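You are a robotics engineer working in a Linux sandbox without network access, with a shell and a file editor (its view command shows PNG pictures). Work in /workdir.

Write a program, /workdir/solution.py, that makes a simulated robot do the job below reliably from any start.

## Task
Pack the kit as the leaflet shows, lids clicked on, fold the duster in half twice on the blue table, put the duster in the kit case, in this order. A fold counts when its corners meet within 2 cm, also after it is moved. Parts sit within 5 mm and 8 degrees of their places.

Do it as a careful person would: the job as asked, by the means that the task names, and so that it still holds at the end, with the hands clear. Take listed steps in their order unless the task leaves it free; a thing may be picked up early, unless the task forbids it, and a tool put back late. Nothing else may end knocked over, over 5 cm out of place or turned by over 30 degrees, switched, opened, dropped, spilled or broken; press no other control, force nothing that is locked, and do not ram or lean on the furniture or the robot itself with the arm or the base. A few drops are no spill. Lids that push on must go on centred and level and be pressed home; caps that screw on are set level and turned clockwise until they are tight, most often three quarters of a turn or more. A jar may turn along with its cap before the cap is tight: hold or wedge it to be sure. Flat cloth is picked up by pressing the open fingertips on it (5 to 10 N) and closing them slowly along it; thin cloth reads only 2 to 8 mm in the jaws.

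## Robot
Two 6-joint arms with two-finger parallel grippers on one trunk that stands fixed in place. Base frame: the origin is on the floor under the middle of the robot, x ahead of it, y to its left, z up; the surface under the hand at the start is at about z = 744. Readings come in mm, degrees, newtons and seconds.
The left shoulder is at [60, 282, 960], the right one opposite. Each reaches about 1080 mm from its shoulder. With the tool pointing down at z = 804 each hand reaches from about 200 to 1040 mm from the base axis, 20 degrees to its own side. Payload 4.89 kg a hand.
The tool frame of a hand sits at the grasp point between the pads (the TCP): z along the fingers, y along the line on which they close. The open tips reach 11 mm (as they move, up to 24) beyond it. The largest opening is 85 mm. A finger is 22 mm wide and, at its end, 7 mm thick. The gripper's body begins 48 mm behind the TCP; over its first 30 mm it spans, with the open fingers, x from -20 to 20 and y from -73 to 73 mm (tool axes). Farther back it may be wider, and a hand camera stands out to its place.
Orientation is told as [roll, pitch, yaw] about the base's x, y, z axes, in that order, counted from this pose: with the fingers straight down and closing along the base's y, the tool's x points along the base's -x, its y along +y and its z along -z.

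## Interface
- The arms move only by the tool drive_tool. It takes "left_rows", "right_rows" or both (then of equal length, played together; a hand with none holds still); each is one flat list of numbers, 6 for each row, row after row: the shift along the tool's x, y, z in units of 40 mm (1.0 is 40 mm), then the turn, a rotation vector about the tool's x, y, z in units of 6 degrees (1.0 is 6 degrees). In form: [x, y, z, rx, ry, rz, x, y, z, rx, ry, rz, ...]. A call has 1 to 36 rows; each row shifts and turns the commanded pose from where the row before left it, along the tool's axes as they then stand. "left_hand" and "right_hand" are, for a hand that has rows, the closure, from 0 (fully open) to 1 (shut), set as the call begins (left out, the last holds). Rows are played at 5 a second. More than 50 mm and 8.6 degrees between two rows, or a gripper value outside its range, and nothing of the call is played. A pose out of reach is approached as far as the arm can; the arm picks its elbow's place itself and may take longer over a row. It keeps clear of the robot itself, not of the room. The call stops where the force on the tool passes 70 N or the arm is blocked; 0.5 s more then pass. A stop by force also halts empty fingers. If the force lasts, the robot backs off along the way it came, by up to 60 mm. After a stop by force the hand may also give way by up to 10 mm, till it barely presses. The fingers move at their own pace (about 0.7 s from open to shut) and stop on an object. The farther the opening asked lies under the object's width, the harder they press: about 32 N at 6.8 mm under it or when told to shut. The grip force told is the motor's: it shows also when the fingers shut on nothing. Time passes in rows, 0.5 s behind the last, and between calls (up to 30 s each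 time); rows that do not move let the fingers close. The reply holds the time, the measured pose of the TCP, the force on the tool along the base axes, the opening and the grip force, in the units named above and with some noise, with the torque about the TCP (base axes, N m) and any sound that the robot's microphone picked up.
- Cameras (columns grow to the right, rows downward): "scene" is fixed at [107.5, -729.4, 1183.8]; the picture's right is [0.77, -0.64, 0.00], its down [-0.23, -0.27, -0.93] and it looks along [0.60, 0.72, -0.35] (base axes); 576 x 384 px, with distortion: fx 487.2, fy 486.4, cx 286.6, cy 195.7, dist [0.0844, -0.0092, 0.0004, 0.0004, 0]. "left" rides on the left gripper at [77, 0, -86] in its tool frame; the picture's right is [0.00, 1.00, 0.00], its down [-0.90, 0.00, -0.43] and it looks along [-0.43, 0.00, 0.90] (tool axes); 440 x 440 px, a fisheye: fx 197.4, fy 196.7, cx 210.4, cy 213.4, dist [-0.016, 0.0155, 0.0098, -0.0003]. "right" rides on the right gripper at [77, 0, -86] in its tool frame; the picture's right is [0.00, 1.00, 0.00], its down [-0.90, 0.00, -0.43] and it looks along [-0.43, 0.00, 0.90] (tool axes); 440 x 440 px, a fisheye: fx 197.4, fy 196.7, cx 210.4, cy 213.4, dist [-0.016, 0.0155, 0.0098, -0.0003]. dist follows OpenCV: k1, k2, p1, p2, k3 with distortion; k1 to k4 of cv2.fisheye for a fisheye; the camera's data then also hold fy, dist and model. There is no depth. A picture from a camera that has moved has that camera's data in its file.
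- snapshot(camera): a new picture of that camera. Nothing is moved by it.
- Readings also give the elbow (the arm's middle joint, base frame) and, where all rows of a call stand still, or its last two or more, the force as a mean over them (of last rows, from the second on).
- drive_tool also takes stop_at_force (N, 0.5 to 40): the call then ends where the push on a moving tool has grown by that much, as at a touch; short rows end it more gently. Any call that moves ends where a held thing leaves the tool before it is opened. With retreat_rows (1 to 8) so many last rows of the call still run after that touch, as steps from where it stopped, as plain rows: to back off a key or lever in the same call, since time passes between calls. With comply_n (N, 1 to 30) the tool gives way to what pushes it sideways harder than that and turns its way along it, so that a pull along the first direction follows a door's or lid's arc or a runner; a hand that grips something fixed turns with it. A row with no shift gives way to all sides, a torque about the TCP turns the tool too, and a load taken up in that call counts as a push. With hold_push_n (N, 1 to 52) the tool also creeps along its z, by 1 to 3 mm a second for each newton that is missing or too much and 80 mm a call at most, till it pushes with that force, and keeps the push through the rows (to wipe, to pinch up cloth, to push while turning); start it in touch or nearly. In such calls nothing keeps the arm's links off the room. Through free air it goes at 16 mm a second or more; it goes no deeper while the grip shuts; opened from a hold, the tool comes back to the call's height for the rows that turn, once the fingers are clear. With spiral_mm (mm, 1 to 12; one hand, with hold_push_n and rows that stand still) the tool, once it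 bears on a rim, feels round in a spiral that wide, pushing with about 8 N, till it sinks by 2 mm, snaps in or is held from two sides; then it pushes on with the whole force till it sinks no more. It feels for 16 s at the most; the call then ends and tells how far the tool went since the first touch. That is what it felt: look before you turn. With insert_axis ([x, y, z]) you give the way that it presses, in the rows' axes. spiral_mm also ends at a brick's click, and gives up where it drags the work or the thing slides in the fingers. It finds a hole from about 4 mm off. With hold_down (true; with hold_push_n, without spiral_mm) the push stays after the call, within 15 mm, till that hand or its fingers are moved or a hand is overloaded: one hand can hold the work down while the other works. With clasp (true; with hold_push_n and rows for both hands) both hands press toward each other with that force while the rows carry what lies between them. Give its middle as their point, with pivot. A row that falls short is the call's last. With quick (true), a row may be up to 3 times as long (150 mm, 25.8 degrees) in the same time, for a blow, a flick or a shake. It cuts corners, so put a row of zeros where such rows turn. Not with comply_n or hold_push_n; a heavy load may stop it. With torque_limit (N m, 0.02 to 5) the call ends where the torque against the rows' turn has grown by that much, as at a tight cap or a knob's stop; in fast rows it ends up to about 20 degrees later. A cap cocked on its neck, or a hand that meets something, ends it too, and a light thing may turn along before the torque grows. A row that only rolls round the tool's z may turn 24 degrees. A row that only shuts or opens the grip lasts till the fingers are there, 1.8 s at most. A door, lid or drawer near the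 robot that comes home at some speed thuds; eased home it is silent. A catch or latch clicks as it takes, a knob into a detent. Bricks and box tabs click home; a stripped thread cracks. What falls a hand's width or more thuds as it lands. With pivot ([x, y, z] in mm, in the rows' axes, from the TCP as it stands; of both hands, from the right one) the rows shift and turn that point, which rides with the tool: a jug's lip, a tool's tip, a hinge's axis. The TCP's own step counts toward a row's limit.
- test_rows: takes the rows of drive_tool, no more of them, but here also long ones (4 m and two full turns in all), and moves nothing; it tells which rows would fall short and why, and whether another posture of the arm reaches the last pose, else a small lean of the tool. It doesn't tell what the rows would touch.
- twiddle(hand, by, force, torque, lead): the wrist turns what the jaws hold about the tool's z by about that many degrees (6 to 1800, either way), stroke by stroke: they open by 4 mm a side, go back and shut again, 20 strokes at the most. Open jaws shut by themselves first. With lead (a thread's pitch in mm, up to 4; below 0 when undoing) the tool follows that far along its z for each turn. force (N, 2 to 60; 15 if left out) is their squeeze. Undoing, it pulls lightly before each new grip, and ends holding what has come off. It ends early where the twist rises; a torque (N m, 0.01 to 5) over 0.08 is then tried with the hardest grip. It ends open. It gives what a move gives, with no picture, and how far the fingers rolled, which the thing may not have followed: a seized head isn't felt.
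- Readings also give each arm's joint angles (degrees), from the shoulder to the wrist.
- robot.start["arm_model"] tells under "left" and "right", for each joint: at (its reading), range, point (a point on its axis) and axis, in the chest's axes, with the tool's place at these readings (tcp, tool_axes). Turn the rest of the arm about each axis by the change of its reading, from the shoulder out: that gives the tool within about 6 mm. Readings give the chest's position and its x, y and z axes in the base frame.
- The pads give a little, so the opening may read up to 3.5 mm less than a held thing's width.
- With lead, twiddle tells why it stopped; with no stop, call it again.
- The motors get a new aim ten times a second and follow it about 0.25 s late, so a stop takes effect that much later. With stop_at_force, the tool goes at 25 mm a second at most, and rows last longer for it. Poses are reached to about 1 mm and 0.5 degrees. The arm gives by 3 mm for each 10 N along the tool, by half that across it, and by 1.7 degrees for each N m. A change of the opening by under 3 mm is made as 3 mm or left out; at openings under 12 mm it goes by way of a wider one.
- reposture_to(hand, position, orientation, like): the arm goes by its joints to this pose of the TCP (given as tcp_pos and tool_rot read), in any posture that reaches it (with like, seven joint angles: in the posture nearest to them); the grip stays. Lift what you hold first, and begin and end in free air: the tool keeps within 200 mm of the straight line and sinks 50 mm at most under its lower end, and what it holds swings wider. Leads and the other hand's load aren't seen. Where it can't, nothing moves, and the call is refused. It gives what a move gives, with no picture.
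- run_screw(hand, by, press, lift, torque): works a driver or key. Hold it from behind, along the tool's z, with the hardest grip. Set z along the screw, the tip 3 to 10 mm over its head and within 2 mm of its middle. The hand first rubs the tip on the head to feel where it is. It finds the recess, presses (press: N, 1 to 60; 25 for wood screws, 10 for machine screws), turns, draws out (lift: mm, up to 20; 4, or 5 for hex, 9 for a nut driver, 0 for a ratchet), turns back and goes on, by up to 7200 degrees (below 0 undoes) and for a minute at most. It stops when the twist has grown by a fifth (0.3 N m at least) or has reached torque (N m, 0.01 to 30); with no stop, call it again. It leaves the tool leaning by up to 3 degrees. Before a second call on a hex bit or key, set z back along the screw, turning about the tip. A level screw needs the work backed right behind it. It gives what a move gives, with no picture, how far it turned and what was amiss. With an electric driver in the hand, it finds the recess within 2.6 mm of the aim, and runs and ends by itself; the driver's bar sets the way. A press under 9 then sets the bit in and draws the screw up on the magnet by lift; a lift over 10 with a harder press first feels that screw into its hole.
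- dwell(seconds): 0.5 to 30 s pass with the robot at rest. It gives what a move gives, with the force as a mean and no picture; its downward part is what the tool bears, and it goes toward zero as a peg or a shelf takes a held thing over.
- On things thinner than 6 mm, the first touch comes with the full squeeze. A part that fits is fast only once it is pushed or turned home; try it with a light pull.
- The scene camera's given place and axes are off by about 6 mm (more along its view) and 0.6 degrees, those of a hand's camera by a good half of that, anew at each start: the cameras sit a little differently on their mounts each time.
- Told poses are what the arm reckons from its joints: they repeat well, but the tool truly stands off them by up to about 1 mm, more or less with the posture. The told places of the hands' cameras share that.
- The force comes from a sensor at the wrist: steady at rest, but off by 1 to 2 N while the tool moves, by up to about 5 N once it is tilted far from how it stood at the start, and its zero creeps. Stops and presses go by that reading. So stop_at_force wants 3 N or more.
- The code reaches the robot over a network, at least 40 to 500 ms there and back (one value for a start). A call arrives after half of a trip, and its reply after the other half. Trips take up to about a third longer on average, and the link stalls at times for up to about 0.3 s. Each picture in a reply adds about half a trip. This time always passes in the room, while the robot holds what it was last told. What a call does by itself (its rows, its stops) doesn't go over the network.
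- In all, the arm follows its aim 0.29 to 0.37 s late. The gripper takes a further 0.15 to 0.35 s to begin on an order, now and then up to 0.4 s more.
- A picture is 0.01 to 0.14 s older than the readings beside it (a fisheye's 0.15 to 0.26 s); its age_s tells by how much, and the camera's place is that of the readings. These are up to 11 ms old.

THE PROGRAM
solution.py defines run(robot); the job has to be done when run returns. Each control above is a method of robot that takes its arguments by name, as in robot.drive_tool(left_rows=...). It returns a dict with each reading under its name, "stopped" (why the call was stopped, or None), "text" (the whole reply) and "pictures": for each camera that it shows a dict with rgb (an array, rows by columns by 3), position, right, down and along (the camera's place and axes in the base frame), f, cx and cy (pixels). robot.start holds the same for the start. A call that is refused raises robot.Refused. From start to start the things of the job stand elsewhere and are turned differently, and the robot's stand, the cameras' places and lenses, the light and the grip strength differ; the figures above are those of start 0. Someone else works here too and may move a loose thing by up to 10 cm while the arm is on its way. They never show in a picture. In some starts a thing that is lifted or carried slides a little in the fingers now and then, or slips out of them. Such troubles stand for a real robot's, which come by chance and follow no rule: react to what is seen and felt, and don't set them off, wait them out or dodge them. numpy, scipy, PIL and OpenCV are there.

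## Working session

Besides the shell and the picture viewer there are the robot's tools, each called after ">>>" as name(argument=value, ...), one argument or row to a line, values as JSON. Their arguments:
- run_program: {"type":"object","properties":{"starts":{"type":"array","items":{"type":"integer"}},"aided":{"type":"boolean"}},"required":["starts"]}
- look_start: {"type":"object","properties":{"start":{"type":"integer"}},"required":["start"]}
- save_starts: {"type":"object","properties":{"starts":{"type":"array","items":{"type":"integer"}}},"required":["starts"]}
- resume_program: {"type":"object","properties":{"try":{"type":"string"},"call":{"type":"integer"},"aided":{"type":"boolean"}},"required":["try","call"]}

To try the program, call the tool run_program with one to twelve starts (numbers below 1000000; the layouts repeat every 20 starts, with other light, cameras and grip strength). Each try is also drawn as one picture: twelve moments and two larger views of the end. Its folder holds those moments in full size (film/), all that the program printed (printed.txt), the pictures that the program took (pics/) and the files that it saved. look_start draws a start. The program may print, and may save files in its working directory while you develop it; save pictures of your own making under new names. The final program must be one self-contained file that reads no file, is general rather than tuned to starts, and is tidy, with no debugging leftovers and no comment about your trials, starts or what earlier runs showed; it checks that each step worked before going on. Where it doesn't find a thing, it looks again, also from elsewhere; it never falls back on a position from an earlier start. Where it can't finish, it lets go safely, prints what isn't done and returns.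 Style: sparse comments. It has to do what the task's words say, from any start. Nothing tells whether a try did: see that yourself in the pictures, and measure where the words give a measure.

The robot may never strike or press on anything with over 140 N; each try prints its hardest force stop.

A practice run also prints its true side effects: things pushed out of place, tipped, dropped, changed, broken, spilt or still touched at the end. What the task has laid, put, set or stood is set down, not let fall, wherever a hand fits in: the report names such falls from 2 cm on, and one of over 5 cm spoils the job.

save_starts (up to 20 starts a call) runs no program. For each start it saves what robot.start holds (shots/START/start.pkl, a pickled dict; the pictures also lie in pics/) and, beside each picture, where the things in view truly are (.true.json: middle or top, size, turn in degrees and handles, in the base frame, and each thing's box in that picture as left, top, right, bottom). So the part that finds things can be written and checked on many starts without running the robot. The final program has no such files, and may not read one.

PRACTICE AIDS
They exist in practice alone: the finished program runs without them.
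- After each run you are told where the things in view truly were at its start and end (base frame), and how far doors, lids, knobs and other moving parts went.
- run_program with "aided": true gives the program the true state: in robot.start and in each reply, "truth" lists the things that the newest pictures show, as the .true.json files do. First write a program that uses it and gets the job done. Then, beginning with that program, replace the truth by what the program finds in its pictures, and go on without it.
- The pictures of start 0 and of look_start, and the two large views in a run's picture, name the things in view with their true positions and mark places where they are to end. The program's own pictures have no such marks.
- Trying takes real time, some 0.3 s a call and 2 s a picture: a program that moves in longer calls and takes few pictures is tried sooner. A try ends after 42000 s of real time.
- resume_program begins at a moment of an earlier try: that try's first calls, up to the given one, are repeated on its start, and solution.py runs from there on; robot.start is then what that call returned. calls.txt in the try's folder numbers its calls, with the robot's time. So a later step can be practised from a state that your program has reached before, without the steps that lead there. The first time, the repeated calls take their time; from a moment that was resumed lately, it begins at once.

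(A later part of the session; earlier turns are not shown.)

```bash
cd /workdir; cat dev/src/5_pack.py; cat dev/src/8_dbg.py dev/src/9_run.py
```

```text
class Packer:
    """Puts the parts in their places in the case. Heights of feet are counted from the table."""

    def __init__(self, room):
        self.room, self.rig, self.size = room, room.rig, room.size
        self.holder, self.pitch, self.by_ends = None, 0, False

    def girth(self, part):
        return 2 * part.shape.half[int(self.by_ends)] * self.size

    def holds(self, hand, part):
        return hand == self.holder and -7.5 < self.rig.width(hand) - self.girth(part) < 7

    def grasp_pose(self, part, xy, foot, yaw):
        z = self.room.z + foot + part.hold * self.size - tip_gain(self.girth(part))
        return vec(xy[:2], z, yaw, self.pitch * toward(yaw))

    def cramp(self, hand, xy, yaw):
        """The room that the arm lacks at this grasp, and the pitch of the fingers that makes it least."""
        lacks = {pitch: max(-elbow_room(hand, vec(xy, self.room.z + 25, yaw, pitch * toward(yaw))), 0)
                 for pitch in (0, -12, 12, -20, 20, -28, 28)}
        return min(lacks.values()), min(lacks, key=lacks.get)

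    def freest_yaw(self, hand, part, spot):
        """The yaw at which the open hand has most room around the part."""
        ahead, half = heading(hand, spot.xy), min(self.girth(part) + 20, 85) / 2
        yaws = ahead + np.arange(-150, 151, 10) if part.shape.round else wrap(spot.yaw + vec(90, 270), ahead)
        points = self.room.obstacles(part) - vec(spot.xy, spot.floor + part.hold * self.size)
        boxes = [((-11, -half - 9, 0), (11, half + 9, 99)), ((-20, -half - 30, 28), (20, half + 30, 199)),
                 ((-45, -73, 70), (45, 73, 199)), ((-105, -25, 88), (0, 25, 199))]

        def room_at(yaw):
            local = points @ spin(0, 0, yaw)
            gap = min(np.maximum(low - local, local - high).max(1).min() for low, high in boxes)
            return min(gap, 25) - abs(yaw - ahead) / 30 - 99 * (abs(yaw - ahead) > 160) - self.cramp(hand, spot.xy, yaw)[0]

        return max(yaws, key=room_at)

    def carry(self, hand, part, goal, clearance=20):
        """Takes the held part to the goal by the lowest way."""
        room, start, points = self.room, self.rig.pose(hand), self.room.obstacles(part)
        radius, hold = norm(part.shape.points[:, :2]).max() * self.size, part.hold * self.size
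        ground = self.grasp_pose(part, goal, 0, 0)[2]
        sag = np.clip(part.shape.height * self.size - hold - clearance, 2, 25)  # it may slide in the fingers
        t = np.linspace(0, 1, 3 + int(max(norm(goal[:2] - start[:2]) / 20, abs(goal[3] - start[3]) / 7)))[:, None]
        ways = []
        for bend in np.arange(-180, 181, 45):
            way = start + (goal - start) * t
            way[:, :2] += left_of(unit(goal[:2] - start[:2])) * bend * 4 * t * (1 - t)
            headroom = np.interp(cdist(way[:, :2], points[:, :2]), vec(radius + 22, radius + 34, 90, 112, 125),
                                 vec(-sag, hold + 30, hold + 70, hold + 88, 250))
            foot = np.maximum(points[:, 2] - headroom, 0).max(1) + clearance
            way[:, 2] = ground + foot
            astray = (np.maximum(90 - room.table_coordinates(way)[:, 0], 0) + np.maximum(distance(hand, way) - 890, 0)
                      + np.maximum(330 - distance(hand, way), 0))
            ways.append((norm(np.diff(way[:, :2], axis=0)) @ (foot + astray)[1:], way))
        way = min(ways, key=lambda w: w[0])[1]
        way[-1, 2] = max(way[-1, 2], goal[2])
        self.rig.move({hand: way}, step=28, rest=1)
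        if not self.holds(hand, part):
            raise Trouble(f"the {part.name} slipped from the fingers")

    def sight(self, hand, part, spot, within):
        """Checks in a new picture that the part is still there, and tells exactly where."""
        view, z = self.rig.view(hand), self.room.z
        places = spot.xy + grid((-within, -within), (within, within), 2).reshape(-1, 2)
        options = []
        for tilt in (0,) if part.shape is LID else (0, 90):
            match, score = best_match([view], part, places, z, self.size, tilt, spot.floor)
            place, share = fit_solid(view, part.shape, vec(match.xy, z + spot.floor), match.yaw, self.size, tilt)
            options.append((match, place, score, share))
            if share > 0.85 or part.shape is BRUSH:
                break
        match, place, score, share = max(options, key=lambda o: o[2] + o[3] - o[0].tilt / 450)
        dbg_pick(self.room, hand, part, place, score, share, within)  #D
        if score < 0.4:
            raise Trouble(f"the {part.name} is not where it was")
        if share > 0.4:
            match = match._replace(xy=place[:2], yaw=place[2])
        if part.shape is BOTTLE:
            return match
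        return match._replace(yaw=wrap(match.yaw, spot.yaw, 180)) if match.tilt else self.which_way_up(view, part, match)

    def which_way_up(self, view, part, spot):
        """Reads from a part's upper face what its outline does not tell."""
        top, half = self.room.z + spot.floor + part.shape.height * self.size, part.shape.half * self.size
        if part.shape is BRUSH:
            lines = grid((-0.55, -0.8), (0.55, 0.8), 0.022)[[0, -1]] * half @ spin(0, 0, spot.yaw)[:2, :2].T
            light = pixels(view.light, view.project(at_height(spot.xy + lines, top)))
            rough = (light - ndimage.gaussian_filter1d(light, 6)).std(1)
            bristles = rough > 0.06
            dbg_face(part, rough)  #D
            return spot._replace(yaw=spot.yaw + 180 * bristles[1], tilt=90 * bristles.sum())
        rings = np.arange(0.3, 0.95, 0.05)[:, None, None] * half * toward(np.arange(0, 360, 10))
        light = np.median(pixels(view.light, view.project(at_height(spot.xy + rings, top))), 1)
        return spot._replace(tilt=180 * (dbg_face(part, light - light[0]) > 150))  #D

    def come_over(self, hand, part):
        """Takes the open hand over the part; tells how it lies and the pose in which to grasp it."""
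        rig, room = self.rig, self.room
        spot, here, self.by_ends = room.spots[part.name], rig.pose(hand), False
        yaw = self.freest_yaw(hand, part, spot)
        self.pitch = self.cramp(hand, spot.xy, yaw)[1]
        over = vec(spot.xy + 60 * toward(yaw), room.z + 125 * self.size, yaw, self.pitch * toward(yaw))
        rig.move({hand: [vec(here[:2], max(here[2], over[2]), here[3:]), over]}, grip=self.girth(part) + 20, rest=1)
        spot = room.spots[part.name] = self.sight(hand, part, spot, 20)
        spot = tumble(part, spot)  #D
        grasp = self.grasp_pose(part, spot.xy, spot.floor, yaw if part.shape.round else wrap(spot.yaw + 90, yaw, 180))
        if not spot.tilt:
            top = room.z + spot.floor + part.shape.height * self.size
            rig.move({hand: [vec(grasp[:2], over[2], grasp[3:]), vec(grasp[:2], top + 10, grasp[3:])]}, step=35, rest=1)
            if norm(self.sight(hand, part, spot, 14).xy - spot.xy) > 10 + spot.floor:
                raise Trouble(f"the {part.name} has been moved")
        return spot, grasp

    def pick(self, hand, part):
        self.room.park(OTHER[hand])
        for _ in range(6):
            spot, grasp = self.come_over(hand, part)
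            if not spot.tilt:
                return self.seize(hand, part, grasp)
            self.turn_over(hand, part, spot, grasp[3] if spot.tilt == 180 and part.shape.round else spot.yaw + 180)
        raise Trouble(f"the {part.name} could not be stood up")

    def seize(self, hand, part, grasp, short=3):
        if self.rig.move({hand: grasp}, step=5, stop_at_force=6) and self.rig.pose(hand)[2] > grasp[2] + short:
            raise Trouble(f"the fingers met something at the {part.name}")
        self.rig.stay([hand], 1, grip=self.girth(part) - 10)
        self.holder = hand
        if not self.holds(hand, part):
            raise Trouble(f"the fingers missed the {part.name}")

    def lower(self, hand, goal):
        """Goes down till the touch; tells how far above the goal it came."""
        self.rig.move({hand: goal - vec(0, 0, 8, 0, 0, 0)}, step=3, stop_at_force=4)
        return self.rig.pose(hand)[2] - goal[2]

    def let_go(self, hand, part):
        self.rig.stay([hand], 1, grip=self.girth(part) + 9)
        self.holder = None
        self.rig.shift([hand], UP * ((part.shape.height - part.hold) * self.size + 18), step=20)

    def free_place(self, hand, part, near, clearance=85):
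        """Bare table that both this hand and the packing hand reach."""
        room = self.room
        cells = room.cells[::4, ::4].reshape(-1, 2)
        free = np.minimum(ndimage.distance_transform_edt(np.pad(room.bare, 1))[1:-1:4, 1:-1:4].ravel() * 3,
                          cdist(cells, self.room.obstacles(part)[:, :2]).min(1))
        far = np.maximum(np.maximum(distance(hand, cells), distance(room.packer, cells)), 1230 - cells[:, 0])
        return cells[(np.minimum(free, clearance) - np.maximum(far, 850) - norm(cells - near) / 50).argmax()]

    def set_down(self, hand, part, clearance=20):
        xy = self.free_place(hand, part, self.rig.pose(hand)[:2])
        yaw = (heading(hand, xy) + heading(self.room.packer, xy)) / 2
        self.carry(hand, part, self.grasp_pose(part, xy, 0, yaw), clearance)
        self.lower(hand, self.grasp_pose(part, xy, 0, yaw))
        self.let_go(hand, part)
        self.room.spots[part.name] = Spot(xy, yaw + 90, 0, 0.0)

    def turn_over(self, hand, part, spot, yaw):
        """Sets a fallen part down on the side that faces this way; a lid is leant further, so that it tips over."""
        rig, room, ahead = self.rig, self.room, heading(hand, spot.xy)
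        length, further = np.ptp(part.shape.cloud(self.size, 0, spot.tilt)[:, 0]), 13 * (part.shape is LID)
        yaw, hold = np.clip(wrap(yaw, ahead), ahead - 168, ahead + 168), max(0.4 * length, 13)
        self.by_ends = True
        beyond = tip_gain(self.girth(part))

        def leaning(xy, z, lean):
            cos, sin = toward(lean)
            return vec(xy + beyond * sin * toward(yaw), room.z + z - beyond * cos, yaw, lean * toward(yaw))

        grasp = leaning(spot.xy + toward(yaw) * (length / 2 - hold), spot.floor + 9, 30 + further)
        rig.move({hand: [grasp + vec(0, 0, 120, 0, 0, 0), grasp + vec(0, 0, 60, 0, 0, 0)]}, grip=self.girth(part) + 20, rest=1)
        self.seize(hand, part, grasp, short=12)
        xy = self.free_place(hand, part, room.on_table(150, 0), 140)
        yaw = heading(hand, xy) + 90 * SIDE[hand]
        goal = leaning(xy, hold, -60 - further)
        rig.move({hand: [grasp + vec(0, 0, 110, 0, 0, 0), goal + vec(0, 0, 90, 0, 0, 0), goal + vec(0, 0, 30, 0, 0, 0)]},
                 step=25)
        self.lower(hand, goal - vec(0, 0, 10, 0, 0, 0))
        rig.stay([hand], 1, grip=self.girth(part) + 20)
        self.holder = None
        rig.shift([hand], -70 * rig.tool(hand)[1][:, 2], step=15)
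        rig.move({hand: [rig.pose(hand) + vec(0, 0, 120, 0, 0, 0), vec(xy, room.z + 200, yaw, 0, 0)]})
        room.spots[part.name] = Spot(xy + (8 + further) * toward(yaw), yaw + 180, spot.tilt - 90, 0.0)

    def put(self, hand, part):
        rig, room = self.rig, self.room
        xy, seat = room.in_case(part.along, ROW), part.seat * self.size
        yaw = wrap(room.case[2] + (0 if part.shape.round else 90), heading(hand, xy), 180)
        self.carry(hand, part, self.grasp_pose(part, xy, seat + 34, yaw))
        half, foot = part.shape.half[::-1] * self.size + 2, TIP - tip_gain(self.girth(part)) + part.hold * self.size
        view = rig.view(hand, held=[(vec(-half, foot - part.shape.height * self.size - 2), vec(half, foot + 2))])
        if not room.track_case([view]):
            raise Trouble("the case is not where it was")
        goal = self.grasp_pose(part, room.in_case(part.along, ROW), seat, wrap(room.case[2], yaw, 90))
        dbg_put(room, hand, part, goal, foot)  #D
        rig.move({hand: vec(goal[:2], min(rig.pose(hand)[2], goal[2] + 24 + part.shape.height / 3), goal[3:])}, step=15, rest=1)
        high = self.lower(hand, goal)
        dbg("high", part.name, high)  #D
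        for radius in (3, 6):
            if 3.5 < high < 15 * self.size:
                rig.stay([hand], 3, hold_push_n=10, spiral_mm=radius)
                high, before = rig.pose(hand)[2] - goal[2], high
                dbg("spiral", part.name, rig.pose(hand)[:3] - goal[:3])  #D
                if high < before - 3:
                    break
        if not -6 < high < 10:
            raise Trouble(f"the {part.name} does not go in")
        self.let_go(hand, part)
        self.press(hand, part)

    def press(self, hand, part):
        """Feels with shut fingertips that the part is down, and clicks a lid on."""
        rig, pose = self.rig, self.rig.pose(hand)
        top = vec(pose[:2], self.room.z + (part.seat + part.shape.height) * self.size, pose[3], 0, 0)
        rig.stay([hand], 1, grip=0)
        high = self.lower(hand, top)
        home = abs(high) < 3 and not part.on
        dbg("top", part.name, high)  #D
        if part.on and abs(high) < 4:
            for force in (35, 52):
                rig.stay([hand], 8, hold_push_n=force)
                home = "snap" in rig.now["text"] or "click" in rig.now["text"]
                dbg("pressed", part.name, force, rig.pose(hand)[:3] - top[:3], home)  #D
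                if home:
                    break
            home = home or rig.pose(hand)[2] - top[2] < 0.8
        rig.shift([hand], UP * (15 + 0.46 * rig.force(hand)[2]), step=15)
        if not home:
            rig.stay([hand], 1, grip=self.girth(part) + 16)
            self.seize(hand, part, self.grasp_pose(part, top, part.seat * self.size + high, top[3]))
            raise Trouble(f"the {part.name} is not home")

    def recover(self, part):
        """Sets down what a hand still holds and takes the hands up."""
        for hand in HANDS:
            if self.holds(hand, part):
                self.set_down(hand, part, 45)
        self.rig.rise(HANDS, self.room.z + 200)

    def pack(self, part):
        room, hand = self.room, self.room.packer
        for attempt in range(9):
            try:
                if attempt:
                    self.recover(part)
                    room.look_again(attempt, part)
                if part.name not in room.spots:
                    raise Trouble(f"the {part.name} was not found")
                own, other = (distance(h, room.spots[part.name].xy) for h in (hand, OTHER[hand]))
                self.pick(OTHER[hand] if own > max(890, other) or other < 300 else hand, part)
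                if self.holder != hand or self.pitch:
                    self.set_down(self.holder, part)
                    self.pick(hand, part)
                self.put(hand, part)
                room.packed.append(part.name)
                return
            except FAULTS as trouble:
                reason = trouble
                dbg("TROUBLE", part.name, trouble)  #D
                pass  #D
        self.recover(part)
        raise reason
import pickle, time
np.set_printoptions(precision=2, suppress=True, linewidth=260)
NAMES = {'black jar': 'black cream jar', 'brown jar': 'brown cream jar', 'black lid': 'black jar lid', 'brown lid': 'brown jar lid', 'brush': 'suede brush', 'bottle': 'cleaner bottle', 'cap': 'bottle cap'}
TRUTH, SHOTS = {}, []
RNG = np.random.default_rng()
INJECT = {}
def dbg(*a):
    with open("log.txt", "a") as f: print(*[round(float(x), 2) if isinstance(x, (float, np.floating)) else x for x in a], file=f)
class Spy:
    def __init__(s, robot):
        s.robot, s.start, s.Refused, s.last = robot, robot.start, robot.Refused, robot.start; s.note(robot.start)
        if all(h in (robot.start.get('pictures') or {}) for h in HANDS):
            for h in HANDS: s.shot(h, robot.start)
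        else: s.start = s.last = robot.dwell(seconds=0.5)
    def note(s, r):
        for t in r.get('truth') or []: TRUTH[t['name'] + ('_top' if 'top' in t else '')] = t
    def shot(s, h, r):
        SHOTS.append(dict(hand=h, pic=r['pictures'][h], now={k: v for k, v in s.last.items() if k not in ('pictures', 'text', 'truth')}, T=dict(TRUTH), tag=''))
    def snapshot(s, camera):
        r = s.robot.snapshot(camera=camera); s.note(r); s.shot(camera, r); dbg('  #%d' % (len(SHOTS) - 1), camera); return r
    def __getattr__(s, name):
        def call(**k):
            import sys
            if 0 and sys._getframe(3).f_code.co_name == 'carry' and sys._getframe(4).f_code.co_name == 'put':
                part = sys._getframe(3).f_locals['part']; rows = k['right_rows']; n = len(rows) // 6
                if n < 36 and n > 3 and INJECT.pop(part.name, 0):
                    cut = 6 * max(1, n - 4 - int(RNG.integers(0, 12))); w = s.last['right_gripper_width']
                    s.robot.drive_tool(right_rows=rows[:cut]); s.robot.drive_tool(right_rows=rows[cut:cut + 18], right_hand=1 - (w + 6) / 85)
                    r = s.last = s.robot.drive_tool(right_rows=[0, 0, -.5, 0, 0, 0] * 3, right_hand=1 - (w - 9) / 85); r['stopped'] = 'injected'; return r
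            r = s.last = getattr(s.robot, name)(**k); s.note(r)
            hs = [h for h in HANDS if h + '_rows' in k] or HANDS
            extra = [l[:110] for l in r['text'].split('\n') if not l.startswith(('left_', 'right_', 'chest', 'time', 'truth')) and 'joints allow' not in l]
            dbg('    %.1f' % r['time'], *['%s=%.2f' % (a[:9], b) for a, b in k.items() if 'rows' not in a], *['%s %s %s F%s w%.1f' % (h[0], r[h + '_tcp_pos'], r[h + '_tool_rot'], r[h + '_force'], r[h + '_gripper_width']) for h in hs], *extra)
            return r
        return call
def tag(name, **k): SHOTS and SHOTS[-1].update(tag=name, **k)
def dbg_save():
    pickle.dump(SHOTS, open('shots.pkl', 'wb'))
def state(room): return dict(z=room.z, size=room.size, case=room.case, errors={h: c.error.copy() for h, c in room.rig.cameras.items()}, tints={h: c.tint for h, c in room.rig.cameras.items()}, packed=list(room.packed), front=room.front, inward=room.inward, depth=room.depth, length=room.length)
def dbg_parts(room, views):
    tag('survey', room=state(room))
    if not TRUTH: return
    c, t = TRUTH['kit case'], TRUTH['blue table_top']; n = toward(wrap(t['yaw'], 0, 90))
    dbg('SURVEY dz', room.z - t['top'][2], 'case', room.case[:2] - c['centre'][:2], wrap(room.case[2] - c['yaw']), 'ds', 100 * room.size - c['size'][0] / 2.48, 'front', room.table_coordinates(vec(t['top'][:2]) - n * t['size'][1] / 2), bearing(room.inward) - bearing(n), room.depth, room.length,
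        'parts', [int(norm(room.spots[n].xy - TRUTH[m]['centre'][:2])) if n in room.spots else None for n, m in NAMES.items() if n not in room.packed])
def dbg_lost(room, part, options):
    tag('lost', part=part.name, room=state(room))
    if not TRUTH: return
    t = TRUTH[NAMES[part.name]]
    dbg('LOST', part.name, 'true tilt', t['tilt'], 'foot', t['foot_top_z'][0] - room.z, 'casegap', room.gap_to_case(vec(t['centre'])), [(int(norm(s.xy - t['centre'][:2])), s.tilt, int(s.floor), round(float(c), 2)) for s, c in sorted(options, key=lambda o: -o[1])[:4]])
def dbg_pick(room, hand, part, place, score, share, within):
    tag('pick' if within > 10 else 'near', part=part.name, room=state(room))
    if TRUTH: dbg('PICK' if within > 10 else 'NEAR', hand, part.name, (place[:2] - TRUTH[NAMES[part.name]]['centre'][:2]) @ room.rig.tool(hand)[1][:2, :2], score, share)
def dbg_put(room, hand, part, goal, foot):
    tag('put', part=part.name, room=state(room))
    if not TRUTH: return
    p, R = room.rig.tool(hand); t = TRUTH[NAMES[part.name]]
    dbg('HELD', part.name, (t['centre'] - p) @ R - UP * (foot - part.shape.height * room.size / 2), t.get('tilt'))
def dbg_done(room, part):
    tag('done', part=part.name, room=state(room))
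    if not TRUTH: return
    t = TRUTH[NAMES[part.name]]
    dbg('DONE', part.name, t['centre'] - vec(room.in_case(part.along, ROW), room.z + (part.seat + part.shape.height / 2) * room.size), t.get('tilt'))
TOPS = []
def true_corners(room):
    if 'duster' not in TRUTH: return None
    C = np.array(TRUTH['duster']['own_corners']); return np.c_[room.table_coordinates(C), C[:, 2] - room.z]
def spreads(C): D = cdist(C, C); return ' '.join('%d%d:%d' % (i, j, D[i, j]) for i in range(4) for j in range(i))
def dbg_sheet(f, view, sheet, whole):
    room = f.room; tag('sheet', room=state(room), middle=f.middle, held_line=f.held_line, lane=f.lane)
    c = sheet.middle if sheet else f.middle; G = grid(c - 230, c + 230, 1)[::-1, ::-1]
    im = np.clip(pixels(view.rgb, view.project(at_height(G, room.z + 2))) * 1.2, 0, 255).astype(np.uint8).copy()
    px = lambda q: (int(round(c[1] + 230 - q[1])), int(round(c[0] + 230 - q[0])))
    for q in (sheet.outline[::3] if sheet else []): cv2.circle(im, px(q), 0, (0, 0, 0), -1)
    if TRUTH:
        for i, q in enumerate(TRUTH['duster']['own_corners']): cv2.circle(im, px(q), 4, (255, 0, 0), 1); cv2.putText(im, str(i), (px(q)[0] + 6, px(q)[1]), 0, .6, (255, 0, 0), 2)
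        C = true_corners(room); dbg('SHEET', len(TOPS), whole, int(sheet.area) if sheet else 0, C.round().astype(int).tolist(), spreads(C), TRUTH['duster']['lies_open'])
    TOPS.append((im, px)); cv2.imwrite('top%02d.png' % (len(TOPS) - 1), im[..., ::-1])
def dbg_flat(f, corners, raised, missing):
    if not TRUTH: return dbg('FLAT', raised, missing)
    C = np.array(TRUTH['duster']['own_corners']); C = C[cdist(corners, C[:, :2]).argmin(1)]
    dbg('FLAT', raised.round(), missing.round(), 'z', (C[:, 2] - f.room.z).round(), 'off', norm(C[:, :2] - corners).round())
def dbg_plan(name, poses):
    im, px = TOPS[-1]; dbg('PLAN', name, *poses.values(), gap_between_arms(poses) if len(poses) > 1 else '')
    for h, p in poses.items(): e = left_of(toward(p[3])) * 18; cv2.line(im, px(p[:2] - e), px(p[:2] + e), (0, 0, 255) if h == 'left' else (255, 0, 255), 3)
    cv2.putText(im, name, (5, 450), 0, .9, (255, 255, 255), 2); cv2.imwrite('top%02d.png' % (len(TOPS) - 1), im[..., ::-1])
def dbg_hang(f, name, value):
    if not TRUTH: return dbg('HANG', name, value)
    f.rig.robot.snapshot(camera='right'); tag('hang'); C = true_corners(f.room)
    dbg('HANG', name, value, 'tip', f.rig.pose('right')[2] - f.room.z, C.round().astype(int).tolist(), spreads(C))
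def resume_room(robot, run):
    import os
    k = int(os.getcwd().split('start')[-1]); SH = pickle.load(open('/workdir/runs/%03d_start%d/shots.pkl' % (run, k), 'rb'))
    st = [s['room'] for s in SH if 'room' in s][-1]; rig = Rig(robot); room = Room.__new__(Room); room.rig, room.packer = rig, 'right'
    for h in HANDS: rig.cameras[h].error, rig.cameras[h].tint = st['errors'][h].copy(), st['tints'][h]
    room.__dict__.update(st); vs = []; T = dict(TRUTH); TRUTH.clear()
    for s in SH[2:8]: rig.now = s['now']; vs.append(rig.view(s['hand'], s['pic']))
    room.find_parts(vs); rig.now = robot.start; TRUTH.update(T); return room
def variant():
    return INJECT.get('variant', (14, ((44, 22, 6), (0, 24, 5))))
def dbg_face(part, values):
    t = TRUTH[NAMES[part.name]].get('tilt') if TRUTH else -1; dbg('FACE', part.name, t, values); return t
def tumble(part, spot):
    todo = INJECT.get(part.name)
    if not todo: return spot
    dbg('TUMBLE', part.name); INJECT[part.name] -= 1
    return spot._replace(tilt=180) if not spot.tilt else spot._replace(yaw=spot.yaw + 180)
def surveyed(rig):
    for attempt in range(4):
        try:
            if attempt:
                rig.travel({hand: vec(500 + 80 * attempt, 280 * SIDE[hand], 1130, 0, 0, 0) for hand in HANDS}, rest=1)
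            room = Room(rig, [rig.view(hand, None if attempt else rig.robot.start["pictures"][hand]) for hand in HANDS])
            room.survey(attempt)
            return room
        except FAULTS as trouble:
            reason = trouble
            dbg("TROUBLE", "survey", trouble)  #D
    raise reason


def give_up(rig):
    """Lowers what a hand still holds till it rests, lets go of it and takes the hands up."""
    for hand in HANDS:
        with contextlib.suppress(Trouble):
            if rig.width(hand) > 0.6 and rig.now[hand + "_finger_force"] > 8:
                rig.shift([hand], -400 * UP, step=5, stop_at_force=4)
                rig.stay([hand], 2, grip=rig.width(hand) + 15)
            rig.shift([hand], 100 * UP, step=20)


def run(robot):
    robot = Spy(robot)  #D
    rig, to_do = Rig(robot), [*PARTS, "duster"]
    try:
        room = surveyed(rig)
        packer = Packer(room)
        for part in PARTS.values():
            packer.pack(part)
            to_do.remove(part.name)
        Folder(room).finish()
        for hand in HANDS:
            room.park(hand)
        print("Done: the kit is packed and the folded duster lies in the case.")
    except FAULTS as trouble:
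        give_up(rig)
        print(f"Not done: {', '.join(to_do)} ({trouble}).")
    finally:  #D
        dbg_save()  #D
```

```bash
cd /workdir; cat dev/src/2_vision.py dev/src/4_room.py
```

```text
def pixels(image, uv, blend=cv2.INTER_LINEAR):
    flat = np.resize(uv.astype(np.float32), (uv.size // 2048 + 1, 1024, 2))
    out = cv2.remap(image, flat, None, blend)
    return out.reshape(-1, *image.shape[2:])[:uv.size // 2].reshape(uv.shape[:-1] + image.shape[2:])


class Camera:
    """What is learnt about a hand's camera: the error of its mount and the table's tint in it."""

    def __init__(self):
        self.error = np.zeros(6)
        self.tint = None

    def learn_tint(self, views):
        """The table is what looks bluer than the grey of the gripper's body."""
        chroma = np.vstack([v.chroma[20:230:3, 60:360:3].reshape(-1, 2) for v in views])
        warm, green = (chroma - np.median([v.chroma[360:400, 160:270] for v in views], (0, 1, 2))).T
        blue = chroma[(warm < -0.15) & (green < 0.1)]
        if len(blue) < 300:
            raise Trouble("the blue table is not in view")
        self.tint = np.median(blue, 0)
        for v in views:
            v.colours = None


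class View:
    """A fisheye picture, with the pose of the tool and the boxes on it that block the sight."""

    def __init__(self, picture, camera, tool, boxes):
        self.rgb = np.asarray(picture["rgb"], np.float32)
        self.grey = self.rgb.mean(2)
        self.blue = 120 * (self.rgb[..., 2] - self.rgb[..., 0]) / (self.grey + 6)
        self.camera, self.tool, self.boxes = camera, tool, boxes
        u, _, vt = np.linalg.svd(np.array([picture[k] for k in ("right", "down", "along")], float).T)
        self.told = vec(picture["position"]), u @ vt
        self.focal, self.centre = vec(picture["f"], picture["fy"]), vec(picture["cx"], picture["cy"])
        self.lens = vec(vec(picture["dist"])[::-1], 1)
        self.log = np.log(cv2.GaussianBlur(self.rgb, (0, 0), 0.7) + 6)
        r, g, b = self.log.transpose(2, 0, 1)
        self.chroma, self.light = np.dstack([r - b, g - (r + b) / 2]), g
        self.colours = None

    @property
    def eye(self):
        return self.told[0] + self.told[1] @ self.camera.error[:3]

    def project(self, points):
        q = (points - self.eye) @ self.told[1] @ spin(self.camera.error[3:])
        off = norm(q[..., :2]) + 1e-9
        angle = np.minimum(np.arctan2(off, q[..., 2]), 1.5)
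        return q[..., :2] * (angle * np.polyval(self.lens, angle ** 2) / off)[..., None] * self.focal + self.centre

    def sees(self, points):
        seen = norm(self.project(points) - self.centre) < 207
        eye = (self.eye - self.tool[0]) @ self.tool[1]
        ray = (points - self.eye) @ self.tool[1] + 1e-9
        for low, high in self.boxes:
            a, b = (low - eye) / ray, (high - eye) / ray
            seen &= np.minimum(a, b).max(-1) > np.minimum(np.maximum(a, b).min(-1), 1)
        return seen

    def colour(self, name, points):
        """How much the points look like the named colour, from 0 to 1."""
        if self.colours is None:
            warm, green = (self.chroma - self.camera.tint).transpose(2, 0, 1)
            table = ramp(abs(warm), 0.2, 0.09) * ramp(abs(green), 0.14, 0.07)
            light = self.light - np.median(self.light[table >= min(0.9, table.max())])
            grey = ramp(warm, 0.09, 0.2) * ramp(warm, 0.7, 0.5) * ramp(green, 0.2, 0.12)
            brown = ramp(warm, 0.38, 0.58) * ramp(green, 0.27, 0.18)
            white = grey * ramp(light, -0.35, 0.15)
            teal = ramp(green, 0.07, 0.16) * ramp(warm, 0.4, 0.2)
            self.colours = {
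                "table": table * ramp(light, -1.2, -0.8), "grey": grey, "white": white,
                "black": grey * ramp(light, 0.55, -0.2), "brown": brown * ramp(light, 1.2, -0.2),
                "wood": brown * ramp(light, -1.2, -0.05), "bottle": np.maximum(teal, 0.6 * white),
                "yellow": ramp(warm, 0.45, 0.85) * ramp(green, 0.05, 0.18)}
        return pixels(self.colours[name].astype(np.float32), self.project(points))

    def edges(self, points, tangents, kind, reach):
        """The strongest edge across an outline at each point: its pixel, normal and weight."""
        uv = self.project(points)
        along = unit(self.project(points + tangents / 2) - uv)
        normal = left_of(along)
        steps = np.arange(-reach - 1.25, reach + 1.3, 0.25)
        line = uv[:, None] + normal[:, None] * steps[:, None]
        image = {"hole": self.grey, "pad": self.grey, "case": self.blue, "part": self.rgb}[kind]
        profile = sum(pixels(image, line + k * along[:, None], cv2.INTER_CUBIC) for k in (-1, 0, 1))
        slope = ndimage.gaussian_filter1d(profile, 2.4, axis=1, order=1, mode="nearest") * 4 / 3
        slope = norm(slope) / 1.7 if kind == "part" else slope
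        best = slope[:, 5:-5].argmax(1) + 5
        a, b, c = (slope[np.arange(len(uv)), best + k] for k in (-1, 0, 1))
        shift = steps[best] + np.clip((a - c) / np.minimum(a - 2 * b + c, -1e-9), -1, 1) / 8
        return uv + normal * shift[:, None], normal, ramp(b, 1, 6) * (b >= np.maximum(a, c))


Outline = namedtuple("Outline", "view points tangents kind")


def silhouette(cloud, eye, count):
    """The shadow that an eye's rays cast of a cloud on the plane z = 0: its points and normals."""
    flat = eye[:2] + (cloud[:, :2] - eye[:2]) * eye[2] / (eye[2] - cloud[:, 2:])
    hull = flat[cv2.convexHull(flat.astype(np.float32), returnPoints=False).ravel()]
    centre, rays = (hull.min(0) + hull.max(0)) / 2, toward(np.arange(count) * 360 / count)
    normal = left_of(unit(hull - np.roll(hull, -1, 0)))
    nearness = rays @ normal.T / (((hull - centre) * normal).sum(1) + 1e-9)
    return at_height(centre + rays / nearness.max(1)[:, None], 0), at_height(normal[nearness.argmax(1)], 0)


def trace(view, shape, foot, yaw, size, tilt=0):
    points, normals = silhouette(shape.cloud(size, yaw, tilt), view.eye - foot, 48)
    return Outline(view, foot + points, np.cross(UP, normals), shape.kind)


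def fit(model, guess, spread, reaches=(4, 2.5, 1.5)):
    """Moves model(x), a list of outlines, onto the pictures' edges. Gives x and the share that fits."""
    guess, spread = vec(guess), vec(spread)
    x = guess.copy()
    for reach in reaches:
        outlines = model(x)
        seen = vec(*[o.view.sees(o.points) | (o.kind == "pad") for o in outlines])
        found = [o.view.edges(o.points, o.tangents, o.kind, reach) for o in outlines]
        edge, normal, weight = (np.concatenate(column) for column in zip(*found))

        def gaps(at):
            return ((np.vstack([o.view.project(o.points) for o in model(at)]) - edge) * normal).sum(1)

        start = gaps(x)
        slopes = np.stack([(gaps(x + d) - start) * 100 for d in np.eye(len(x)) / 100], 1)
        step, prior = 0 * x, 0.3 / spread ** 2
        for tolerance in reach / vec(1.5, 2, 3, 4, 5, 5):
            w = seen * weight / (1 + ((start + slopes @ step) / tolerance) ** 2) ** 2
            step = np.linalg.solve(slopes.T * w @ slopes + np.diag(prior), prior * (guess - x) - slopes.T * w @ start)
        x = x + step
    return x, (seen * weight * (abs(gaps(x)) < 0.8)).sum() / max(seen.sum(), 0.3 * len(seen))


def fit_solid(view, shape, foot, yaw, size, tilt):
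    """Place and yaw of a solid, and the share of its outline that fits."""
    x, share = fit(lambda x: [trace(view, shape, vec(x[:2], foot[2]), x[2], x[3] / 100, tilt)],
                   vec(foot[:2], yaw, size * 100), (10, 10, 10, 0.5))
    return x[:3], share


def pad_outline(view):
    """The silhouette of the open fingers' pads."""
    points, tangents = [], []
    for side in (-1, 1):
        corners = np.array([[9.55, 49.1, 8.3], [9.55, 42.1, 8.3], [-9.55, 42.1, 8.3], [-9.55, 42.1, -24]]) * (1, side, 1)
        for a, b in zip(corners, corners[1:]):
            points += [a + (b - a) * t for t in np.linspace(0.25, 0.75, 12)]
            tangents += [unit(b - a) * side] * 12
    tcp, axes = view.tool
    return Outline(view, tcp + np.array(points) @ axes.T, np.array(tangents) @ axes.T, "pad")


def find_pads(views):
    """Shifts the camera on its mount until the fingers are where its pictures have them."""
    view, points, tangents, _ = pad_outline(views[0])
    grey = np.mean([v.grey for v in views], 0)
    normal = left_of(unit(view.project(points + tangents) - view.project(points)))
    shifts = grid((-10, -12, -15), (10, 12, 15), 1.25).reshape(-1, 3)
    uv = view.project(points - (shifts @ view.told[1].T)[:, None])
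    contrast = np.clip(pixels(grey, uv + 1.5 * normal) - pixels(grey, uv - 1.5 * normal), -25, 25)
    view.camera.error[:3] += shifts[contrast.mean(1).argmax()]


def mosaic(views, colour, points):
    """A colour's strength at the points in each view, NaN where the view does not see them."""
    return np.array([np.where(v.sees(points), v.colour(colour, points), np.nan) for v in views])


def mean_seen(values, axis=0, unseen=0.0):
    count = np.isfinite(values).sum(axis)
    return np.where(count > 0, np.nansum(values, axis) / np.maximum(count, 1), unseen)


def search_case(views, middle, z, sizes):
    """The grey rectangle with table all round it: place, yaw (but for quarter turns) and size."""
    step = 5
    points = at_height(grid(middle - 750, middle + 750, step), z)
    image = mean_seen(mosaic(views, "grey", points) - mosaic(views, "table", points)).astype(np.float32)
    best = (-np.inf,)
    for yaw in range(0, 180, 3):
        places = (points[..., :2] - middle) @ spin(0, 0, yaw)[:2, :2].T
        turned = pixels(image, (places[..., ::-1] + 750) / step)
        for size in sizes:
            boxes = [2 * np.round(CASE.half[::-1] * size / step - 0.5).astype(int) + 1 + k for k in (-6, 0, 6)]
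            inner, edge, outer = (cv2.boxFilter(turned, -1, tuple(map(int, b)), normalize=False) for b in boxes)
            score = (2 * edge - inner - outer) / (boxes[2].prod() - boxes[0].prod())
            best = max(best, (score.max(), *(middle + places.reshape(-1, 2)[score.argmax()]), yaw, size))
    if best[0] < 0.4:
        raise Trouble("the case is not in view")
    return vec(best[1:])


Spot = namedtuple("Spot", "xy yaw tilt floor")  # floor: height over the table of what it rests on


def likeness(views, colour, cloud, feet, on_table):
    """How well a solid at each of the feet explains the views: its colour inside, another one around it."""
    scores, weights = [], []
    for v in views:
        eye = v.eye - feet.mean(0)
        points, normals = silhouette(cloud, eye, 24)
        rim, ring = (feet[:, None] + points + k * normals * (1.5 + norm(eye) / 130) for k in (-1, 1))
        inside = mosaic([v], colour, np.hstack([rim, feet[:, None] + (points[::2] + points.mean(0)) / 2]))[0]
        if on_table:
            around = 0.7 * mosaic([v], colour, ring)[0] + 0.3 * (1 - v.colour("table", ring))
            scores.append(mean_seen(inside, 1) - mean_seen(around, 1))
        else:
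            step = abs(pixels(v.log, v.project(rim)) - pixels(v.log, v.project(ring))).max(-1)
            scores.append(np.sqrt(mean_seen(inside, 1)) * mean_seen(np.where(v.sees(ring), np.tanh(4 * step), np.nan), 1))
        weights.append((np.isfinite(inside).mean(1) > 0.8) / norm(eye) ** 4)
    return (np.array(scores) * weights).sum(0) / (np.sum(weights, 0) + 1e-20)


def best_match(views, part, places, z, size, tilt=0, floor=0.0):
    """The part's likeliest spot among the places, and how likely it is."""
    views = sorted(views, key=lambda v: norm(v.eye[:2] - places[0]))[:4]
    yaws = range(0, 360, 15) if tilt else [0] if part.shape.round else range(0, 180, 10)
    scores = np.array([likeness(views, part.colour, part.shape.cloud(size, yaw, tilt), at_height(places, z + floor),
                                floor == 0) for yaw in yaws])
    turn, place = np.unravel_index(scores.argmax(), scores.shape)
    return Spot(places[place], yaws[turn], tilt, floor), scores.max()


def matches(views, part, places, z, size, tilt=0, floor=0.0):
    """The best match in each patch of places that have the part's colour, the best one first."""
    height = part.shape.cloud(size, 0, tilt)[:, 2].max()
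    column = at_height(places, z + floor)[:, None] + UP * height * vec(0.1, 0.4, 0.7)[:, None]
    likely = places[mean_seen(mosaic(views, part.colour, column)).mean(1) > 0.25]
    patch = np.unique(likely // 80, axis=0, return_inverse=True)[1].ravel()
    found = [best_match(views, part, likely[patch == n], z, size, tilt, floor) for n in set(patch)]
    return sorted(found, key=lambda f: -f[1])


def search_parts(views, parts, places, z, size):
    """Finds the upright parts among the places, no two at the same one."""
    sites, best = [], {}
    for row, part in enumerate(parts):
        for spot, score in matches(views, part, places, z, size):
            site = next((i for i, s in enumerate(sites) if norm(s - spot.xy) < 30), len(sites))
            if site == len(sites):
                sites.append(spot.xy)
            best.setdefault((row, site), (spot, score))
    gain = np.zeros((len(parts), len(sites)))
    for key, (_, score) in best.items():
        gain[key] = score * (score > 0.35)
    return {parts[r].name: best[r, s] for r, s in zip(*linear_sum_assignment(-gain ** 2)) if gain[r, s]}
class Room:
    """Where the table, the case and the loose parts are."""

    def __init__(self, rig, views):
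        self.rig, self.z, self.size = rig, 744.0, 1.0
        self.spots, self.packed = {}, []
        for v in views:
            v.camera.learn_tint([v])
        self.find_table(views)

    def on_table(self, depth, sideways):
        return self.front + depth * self.inward + sideways * left_of(self.inward)

    def table_coordinates(self, xy):
        return (xy[..., :2] - self.front) @ np.stack([self.inward, left_of(self.inward)], 1)

    def in_case(self, *local):
        return self.case[:2] + spin(0, 0, self.case[2])[:2, :2] @ vec(*local) * self.size

    def case_coordinates(self, xy):
        return (xy[..., :2] - self.case[:2]) @ spin(0, 0, self.case[2])[:2, :2]

    def gap_to_case(self, xy):
        return norm(np.maximum(abs(self.case_coordinates(xy)) - CASE.half * self.size, 0))

    def obstacles(self, but=None):
        """Points of all that stands on the table, with their heights over it."""
        points = [at_height(self.cells[self.yellow][::3], 50.0), at_height(self.cells[self.gap_to_back < 0][::23], 80.0),
                  at_height(self.cells[self.gap_to_case(self.cells) == 0][::5], DECK * self.size)]
        for part in PARTS.values():
            spot = self.spots.get(part.name)
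            if part.name in self.packed:
                spot = Spot(self.in_case(part.along, ROW), self.case[2], 0, part.seat * self.size)
            if spot and part is not but:
                points.append(part.shape.cloud(self.size, spot.yaw, spot.tilt)[::4] + vec(spot.xy, spot.floor))
        return np.vstack(points)

    def find_table(self, views):
        points = grid((100, -1100), (1500, 1100), 4)
        blue = mean_seen(mosaic(views, "table", at_height(points, self.z))) > 0.5
        top = largest(ndimage.binary_opening(blue, iterations=3))
        if top.sum() < 5000:
            raise Trouble("the blue table is not in view")
        centre, sides, angle = cv2.minAreaRect(points[top].astype(np.float32))
        self.inward = toward(wrap(angle, 0, 90))
        self.depth, self.length = sorted(sides)
        self.front = centre - self.inward * self.depth / 2

    def fit_front_edge(self, views):
        sideways = np.linspace(-0.45, 0.45, 80)[:, None] * self.length
        along = np.tile(vec(left_of(self.inward), 0), (80, 1))

        def model(x):
            points = at_height(self.on_table(x[0] - np.radians(x[1]) * sideways, sideways), self.z)
            return [Outline(v, points, along, "case") for v in views]

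        x, share = fit(model, (0, 0), (20, 2), (8, 5, 3, 2))
        if share > 0.4:
            self.front, self.inward = self.on_table(x[0], 0), toward(bearing(self.inward) + x[1])

    def park(self, hand):
        home = vec(430, 640 * SIDE[hand], self.z + 310, 0, 0, 0)
        if norm(self.rig.pose(hand) - home) > 10:
            here = self.rig.pose(hand)
            self.rig.move({hand: [vec(here[:2], max(here[2], self.z + 200), here[3:]), home]})

    def overview(self, attempt=0):
        """Pictures of the whole table, from other places at each attempt."""
        views = []
        for depth, sideways in ((190, 500), (360, 330), (190, 160)):
            depth, sideways = depth - 40 * (attempt % 3), sideways + 60 * (attempt % 2)
            self.rig.travel({hand: vec(self.on_table(depth, sideways * SIDE[hand]), self.z + 270, 0, 0, 0)
                             for hand in HANDS}, grip=85, rest=1)
            views += [self.rig.view(hand) for hand in HANDS]
        return views

    def wells(self, view, case, size, z):
        """The rims of the wells that are still empty."""
        return [trace(view, p.well, vec(case[:2], z) + spin(0, 0, case[2]) @ vec(p.along, ROW, DECK) * size, case[2], size)
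                for p in PARTS.values() if p.well and p.name not in self.packed]

    def calibrate(self, views, reaches):
        """Fits the case, the table's height and the cameras' mounts to the wells and the finger pads."""
        cameras = list(self.rig.cameras.values())

        def model(x):
            cameras[0].error, cameras[1].error = x[5:11], x[11:]
            return [o for v in views for o in self.wells(v, x[:3], x[3] / 100, x[4]) + [pad_outline(v)]]

        x, share = fit(model, vec(self.case, self.size * 100, self.z, *[c.error for c in cameras]),
                       (8, 8, 3, 3, 8) + 2 * (2, 2, 2, 0.4, 0.4, 0.4), reaches)
        self.case, self.size, self.z = x[:3], x[3] / 100, x[4]
        dbg("calibrate", x, share)  #D
        return share

    def survey(self, attempt):
        """Finds the case and, with it, how the cameras sit."""
        views = self.overview(attempt)
        for camera in self.rig.cameras.values():
            own = [v for v in views if v.camera is camera]
            camera.error = np.zeros(6)
            camera.learn_tint(own)
            find_pads(own)
        found = search_case(views, self.on_table(self.depth / 2, 0), self.z + DECK, np.arange(0.9, 1.28, 0.04))
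        self.size = found[3]
        self.case = max((vec(found[:2], found[2] + turn) for turn in (0, 90, 180, 270)), key=lambda case: fit(
            lambda x: [o for v in views for o in self.wells(v, x[:3], x[3] / 100, x[4])],
            vec(case, self.size * 100, self.z), (8, 8, 3, 3, 8), (6, 4, 2.5))[1])
        hand = self.packer = min(HANDS, key=lambda h: distance(h, self.case))
        self.calibrate(views, (6, 4, 2.5, 1.5))
        self.park(OTHER[hand])
        row, close = self.in_case(0, ROW - 20), []
        for turn in (-75, 0, 75):
            self.rig.move({hand: vec(row, self.z + 140, bearing(self.inward) + turn, 0, 0)}, rest=1)
            close.append(self.rig.view(hand))
        if self.calibrate(views + close, (5, 3, 2, 1.5, 1.5)) < 0.6 or not self.track_case(close):
            raise Trouble("the wells of the case were not found")
        self.find_table(views)
        self.fit_front_edge(views)
        self.find_parts(views)

    def track_case(self, views, reaches=(6, 4, 2.5, 1.5)):
        def model(x):
            return [o for v in views for o in self.wells(v, x, self.size, self.z)
                    + [trace(v, CASE, vec(x[:2], self.z), x[2], self.size)]]

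        case, share = fit(model, self.case, (4, 4, 2), reaches)
        dbg("track", case - self.case, share)  #D
        if share > 0.45:
            self.case = case
        return share > 0.45

    def look_again(self, attempt, lost=None):
        views = self.overview(attempt)
        found = search_case(views, self.case[:2], self.z + DECK * self.size, [self.size])
        self.case = vec(found[:2], wrap(found[2], self.case[2], 90))
        self.track_case(views)
        places, found = self.find_parts(views)
        if lost:
            self.find_lost(views, lost, places, found)

    def check_case(self):
        """Makes sure that the case still stands where it stood."""
        hand, yaw = self.packer, heading(self.packer, self.case)
        self.rig.move({hand: vec(self.case[:2] + 85 * toward(yaw), self.z + 220, yaw, 0, 0)}, grip=85, rest=1)
        if not self.track_case([self.rig.view(hand)]):
            self.look_again(0)

    def find_lost(self, views, part, places, found):
        """Looks for a part that may have fallen over, or into the case."""
        local = grid(-CASE.half, CASE.half, 4).reshape(-1, 2)
        inside = self.case[:2] + local @ spin(0, 0, self.case[2])[:2, :2].T * self.size
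        taken = np.array([(0, 9999)] + [(PARTS[name].along, ROW) for name in self.packed])
        deck = (local[:, 1] > TRAY[1] + TRAY_HALF[1]) & (cdist(local, taken).min(1) > 28)
        tray = (abs(local - TRAY) < TRAY_HALF - 8).all(1)
        options = [match for tilt in ([0] if part.shape is LID else [0, 90])
                   for where, floor in ((places, 0.0), (inside[tray], TRAY_FLOOR), (inside[deck], DECK - 2))
                   for match in matches(views, part, where, self.z, self.size, tilt, floor * self.size)]
        options = [(spot, score) for spot, score in options if score > 0.36 and not any(
            name != part.name and norm(other.xy - spot.xy) < 30 and rival > score for name, (other, rival) in found.items())]
        dbg_lost(self, part, options)  #D
        if not options:
            raise Trouble(f"the {part.name} was not found")
        self.spots[part.name] = max(options, key=lambda o: o[1] - min(o[0].floor / 20, 0.4))[0]

    def find_parts(self, views):
        """Maps the bare table and the duster, and finds the loose parts."""
        cells = grid((0, -self.length / 2), (self.depth, self.length / 2), 3)
        self.cells = self.on_table(cells[..., :1], cells[..., 1:])
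        points = at_height(self.cells, self.z)
        blue = mosaic(views, "table", points)
        self.bare = np.nan_to_num(blue).max(0) > 0.6
        self.yellow = largest((mean_seen(mosaic(views, "yellow", points)) > 0.4) & ~self.bare)
        outside = self.gap_to_case(self.cells) > 6
        thick = ndimage.distance_transform_edt(~self.bare & ~self.yellow & outside) > 14
        self.gap_to_back = 3 * (ndimage.distance_transform_edt(~thick) - 14)
        inside = (cells[..., 0] > 8) & (abs(cells[..., 1]) < self.length / 2 - 30) & (self.gap_to_back > 12)
        loose = [p for p in PARTS.values() if p.name not in self.packed]
        places = self.cells[(mean_seen(blue, unseen=1) < 0.4) & inside & outside]
        found = search_parts(views, loose, places, self.z, self.size)
        self.spots = {name: spot for name, (spot, _) in found.items()}
        dbg_parts(self, views)  #D
        return places, found
```

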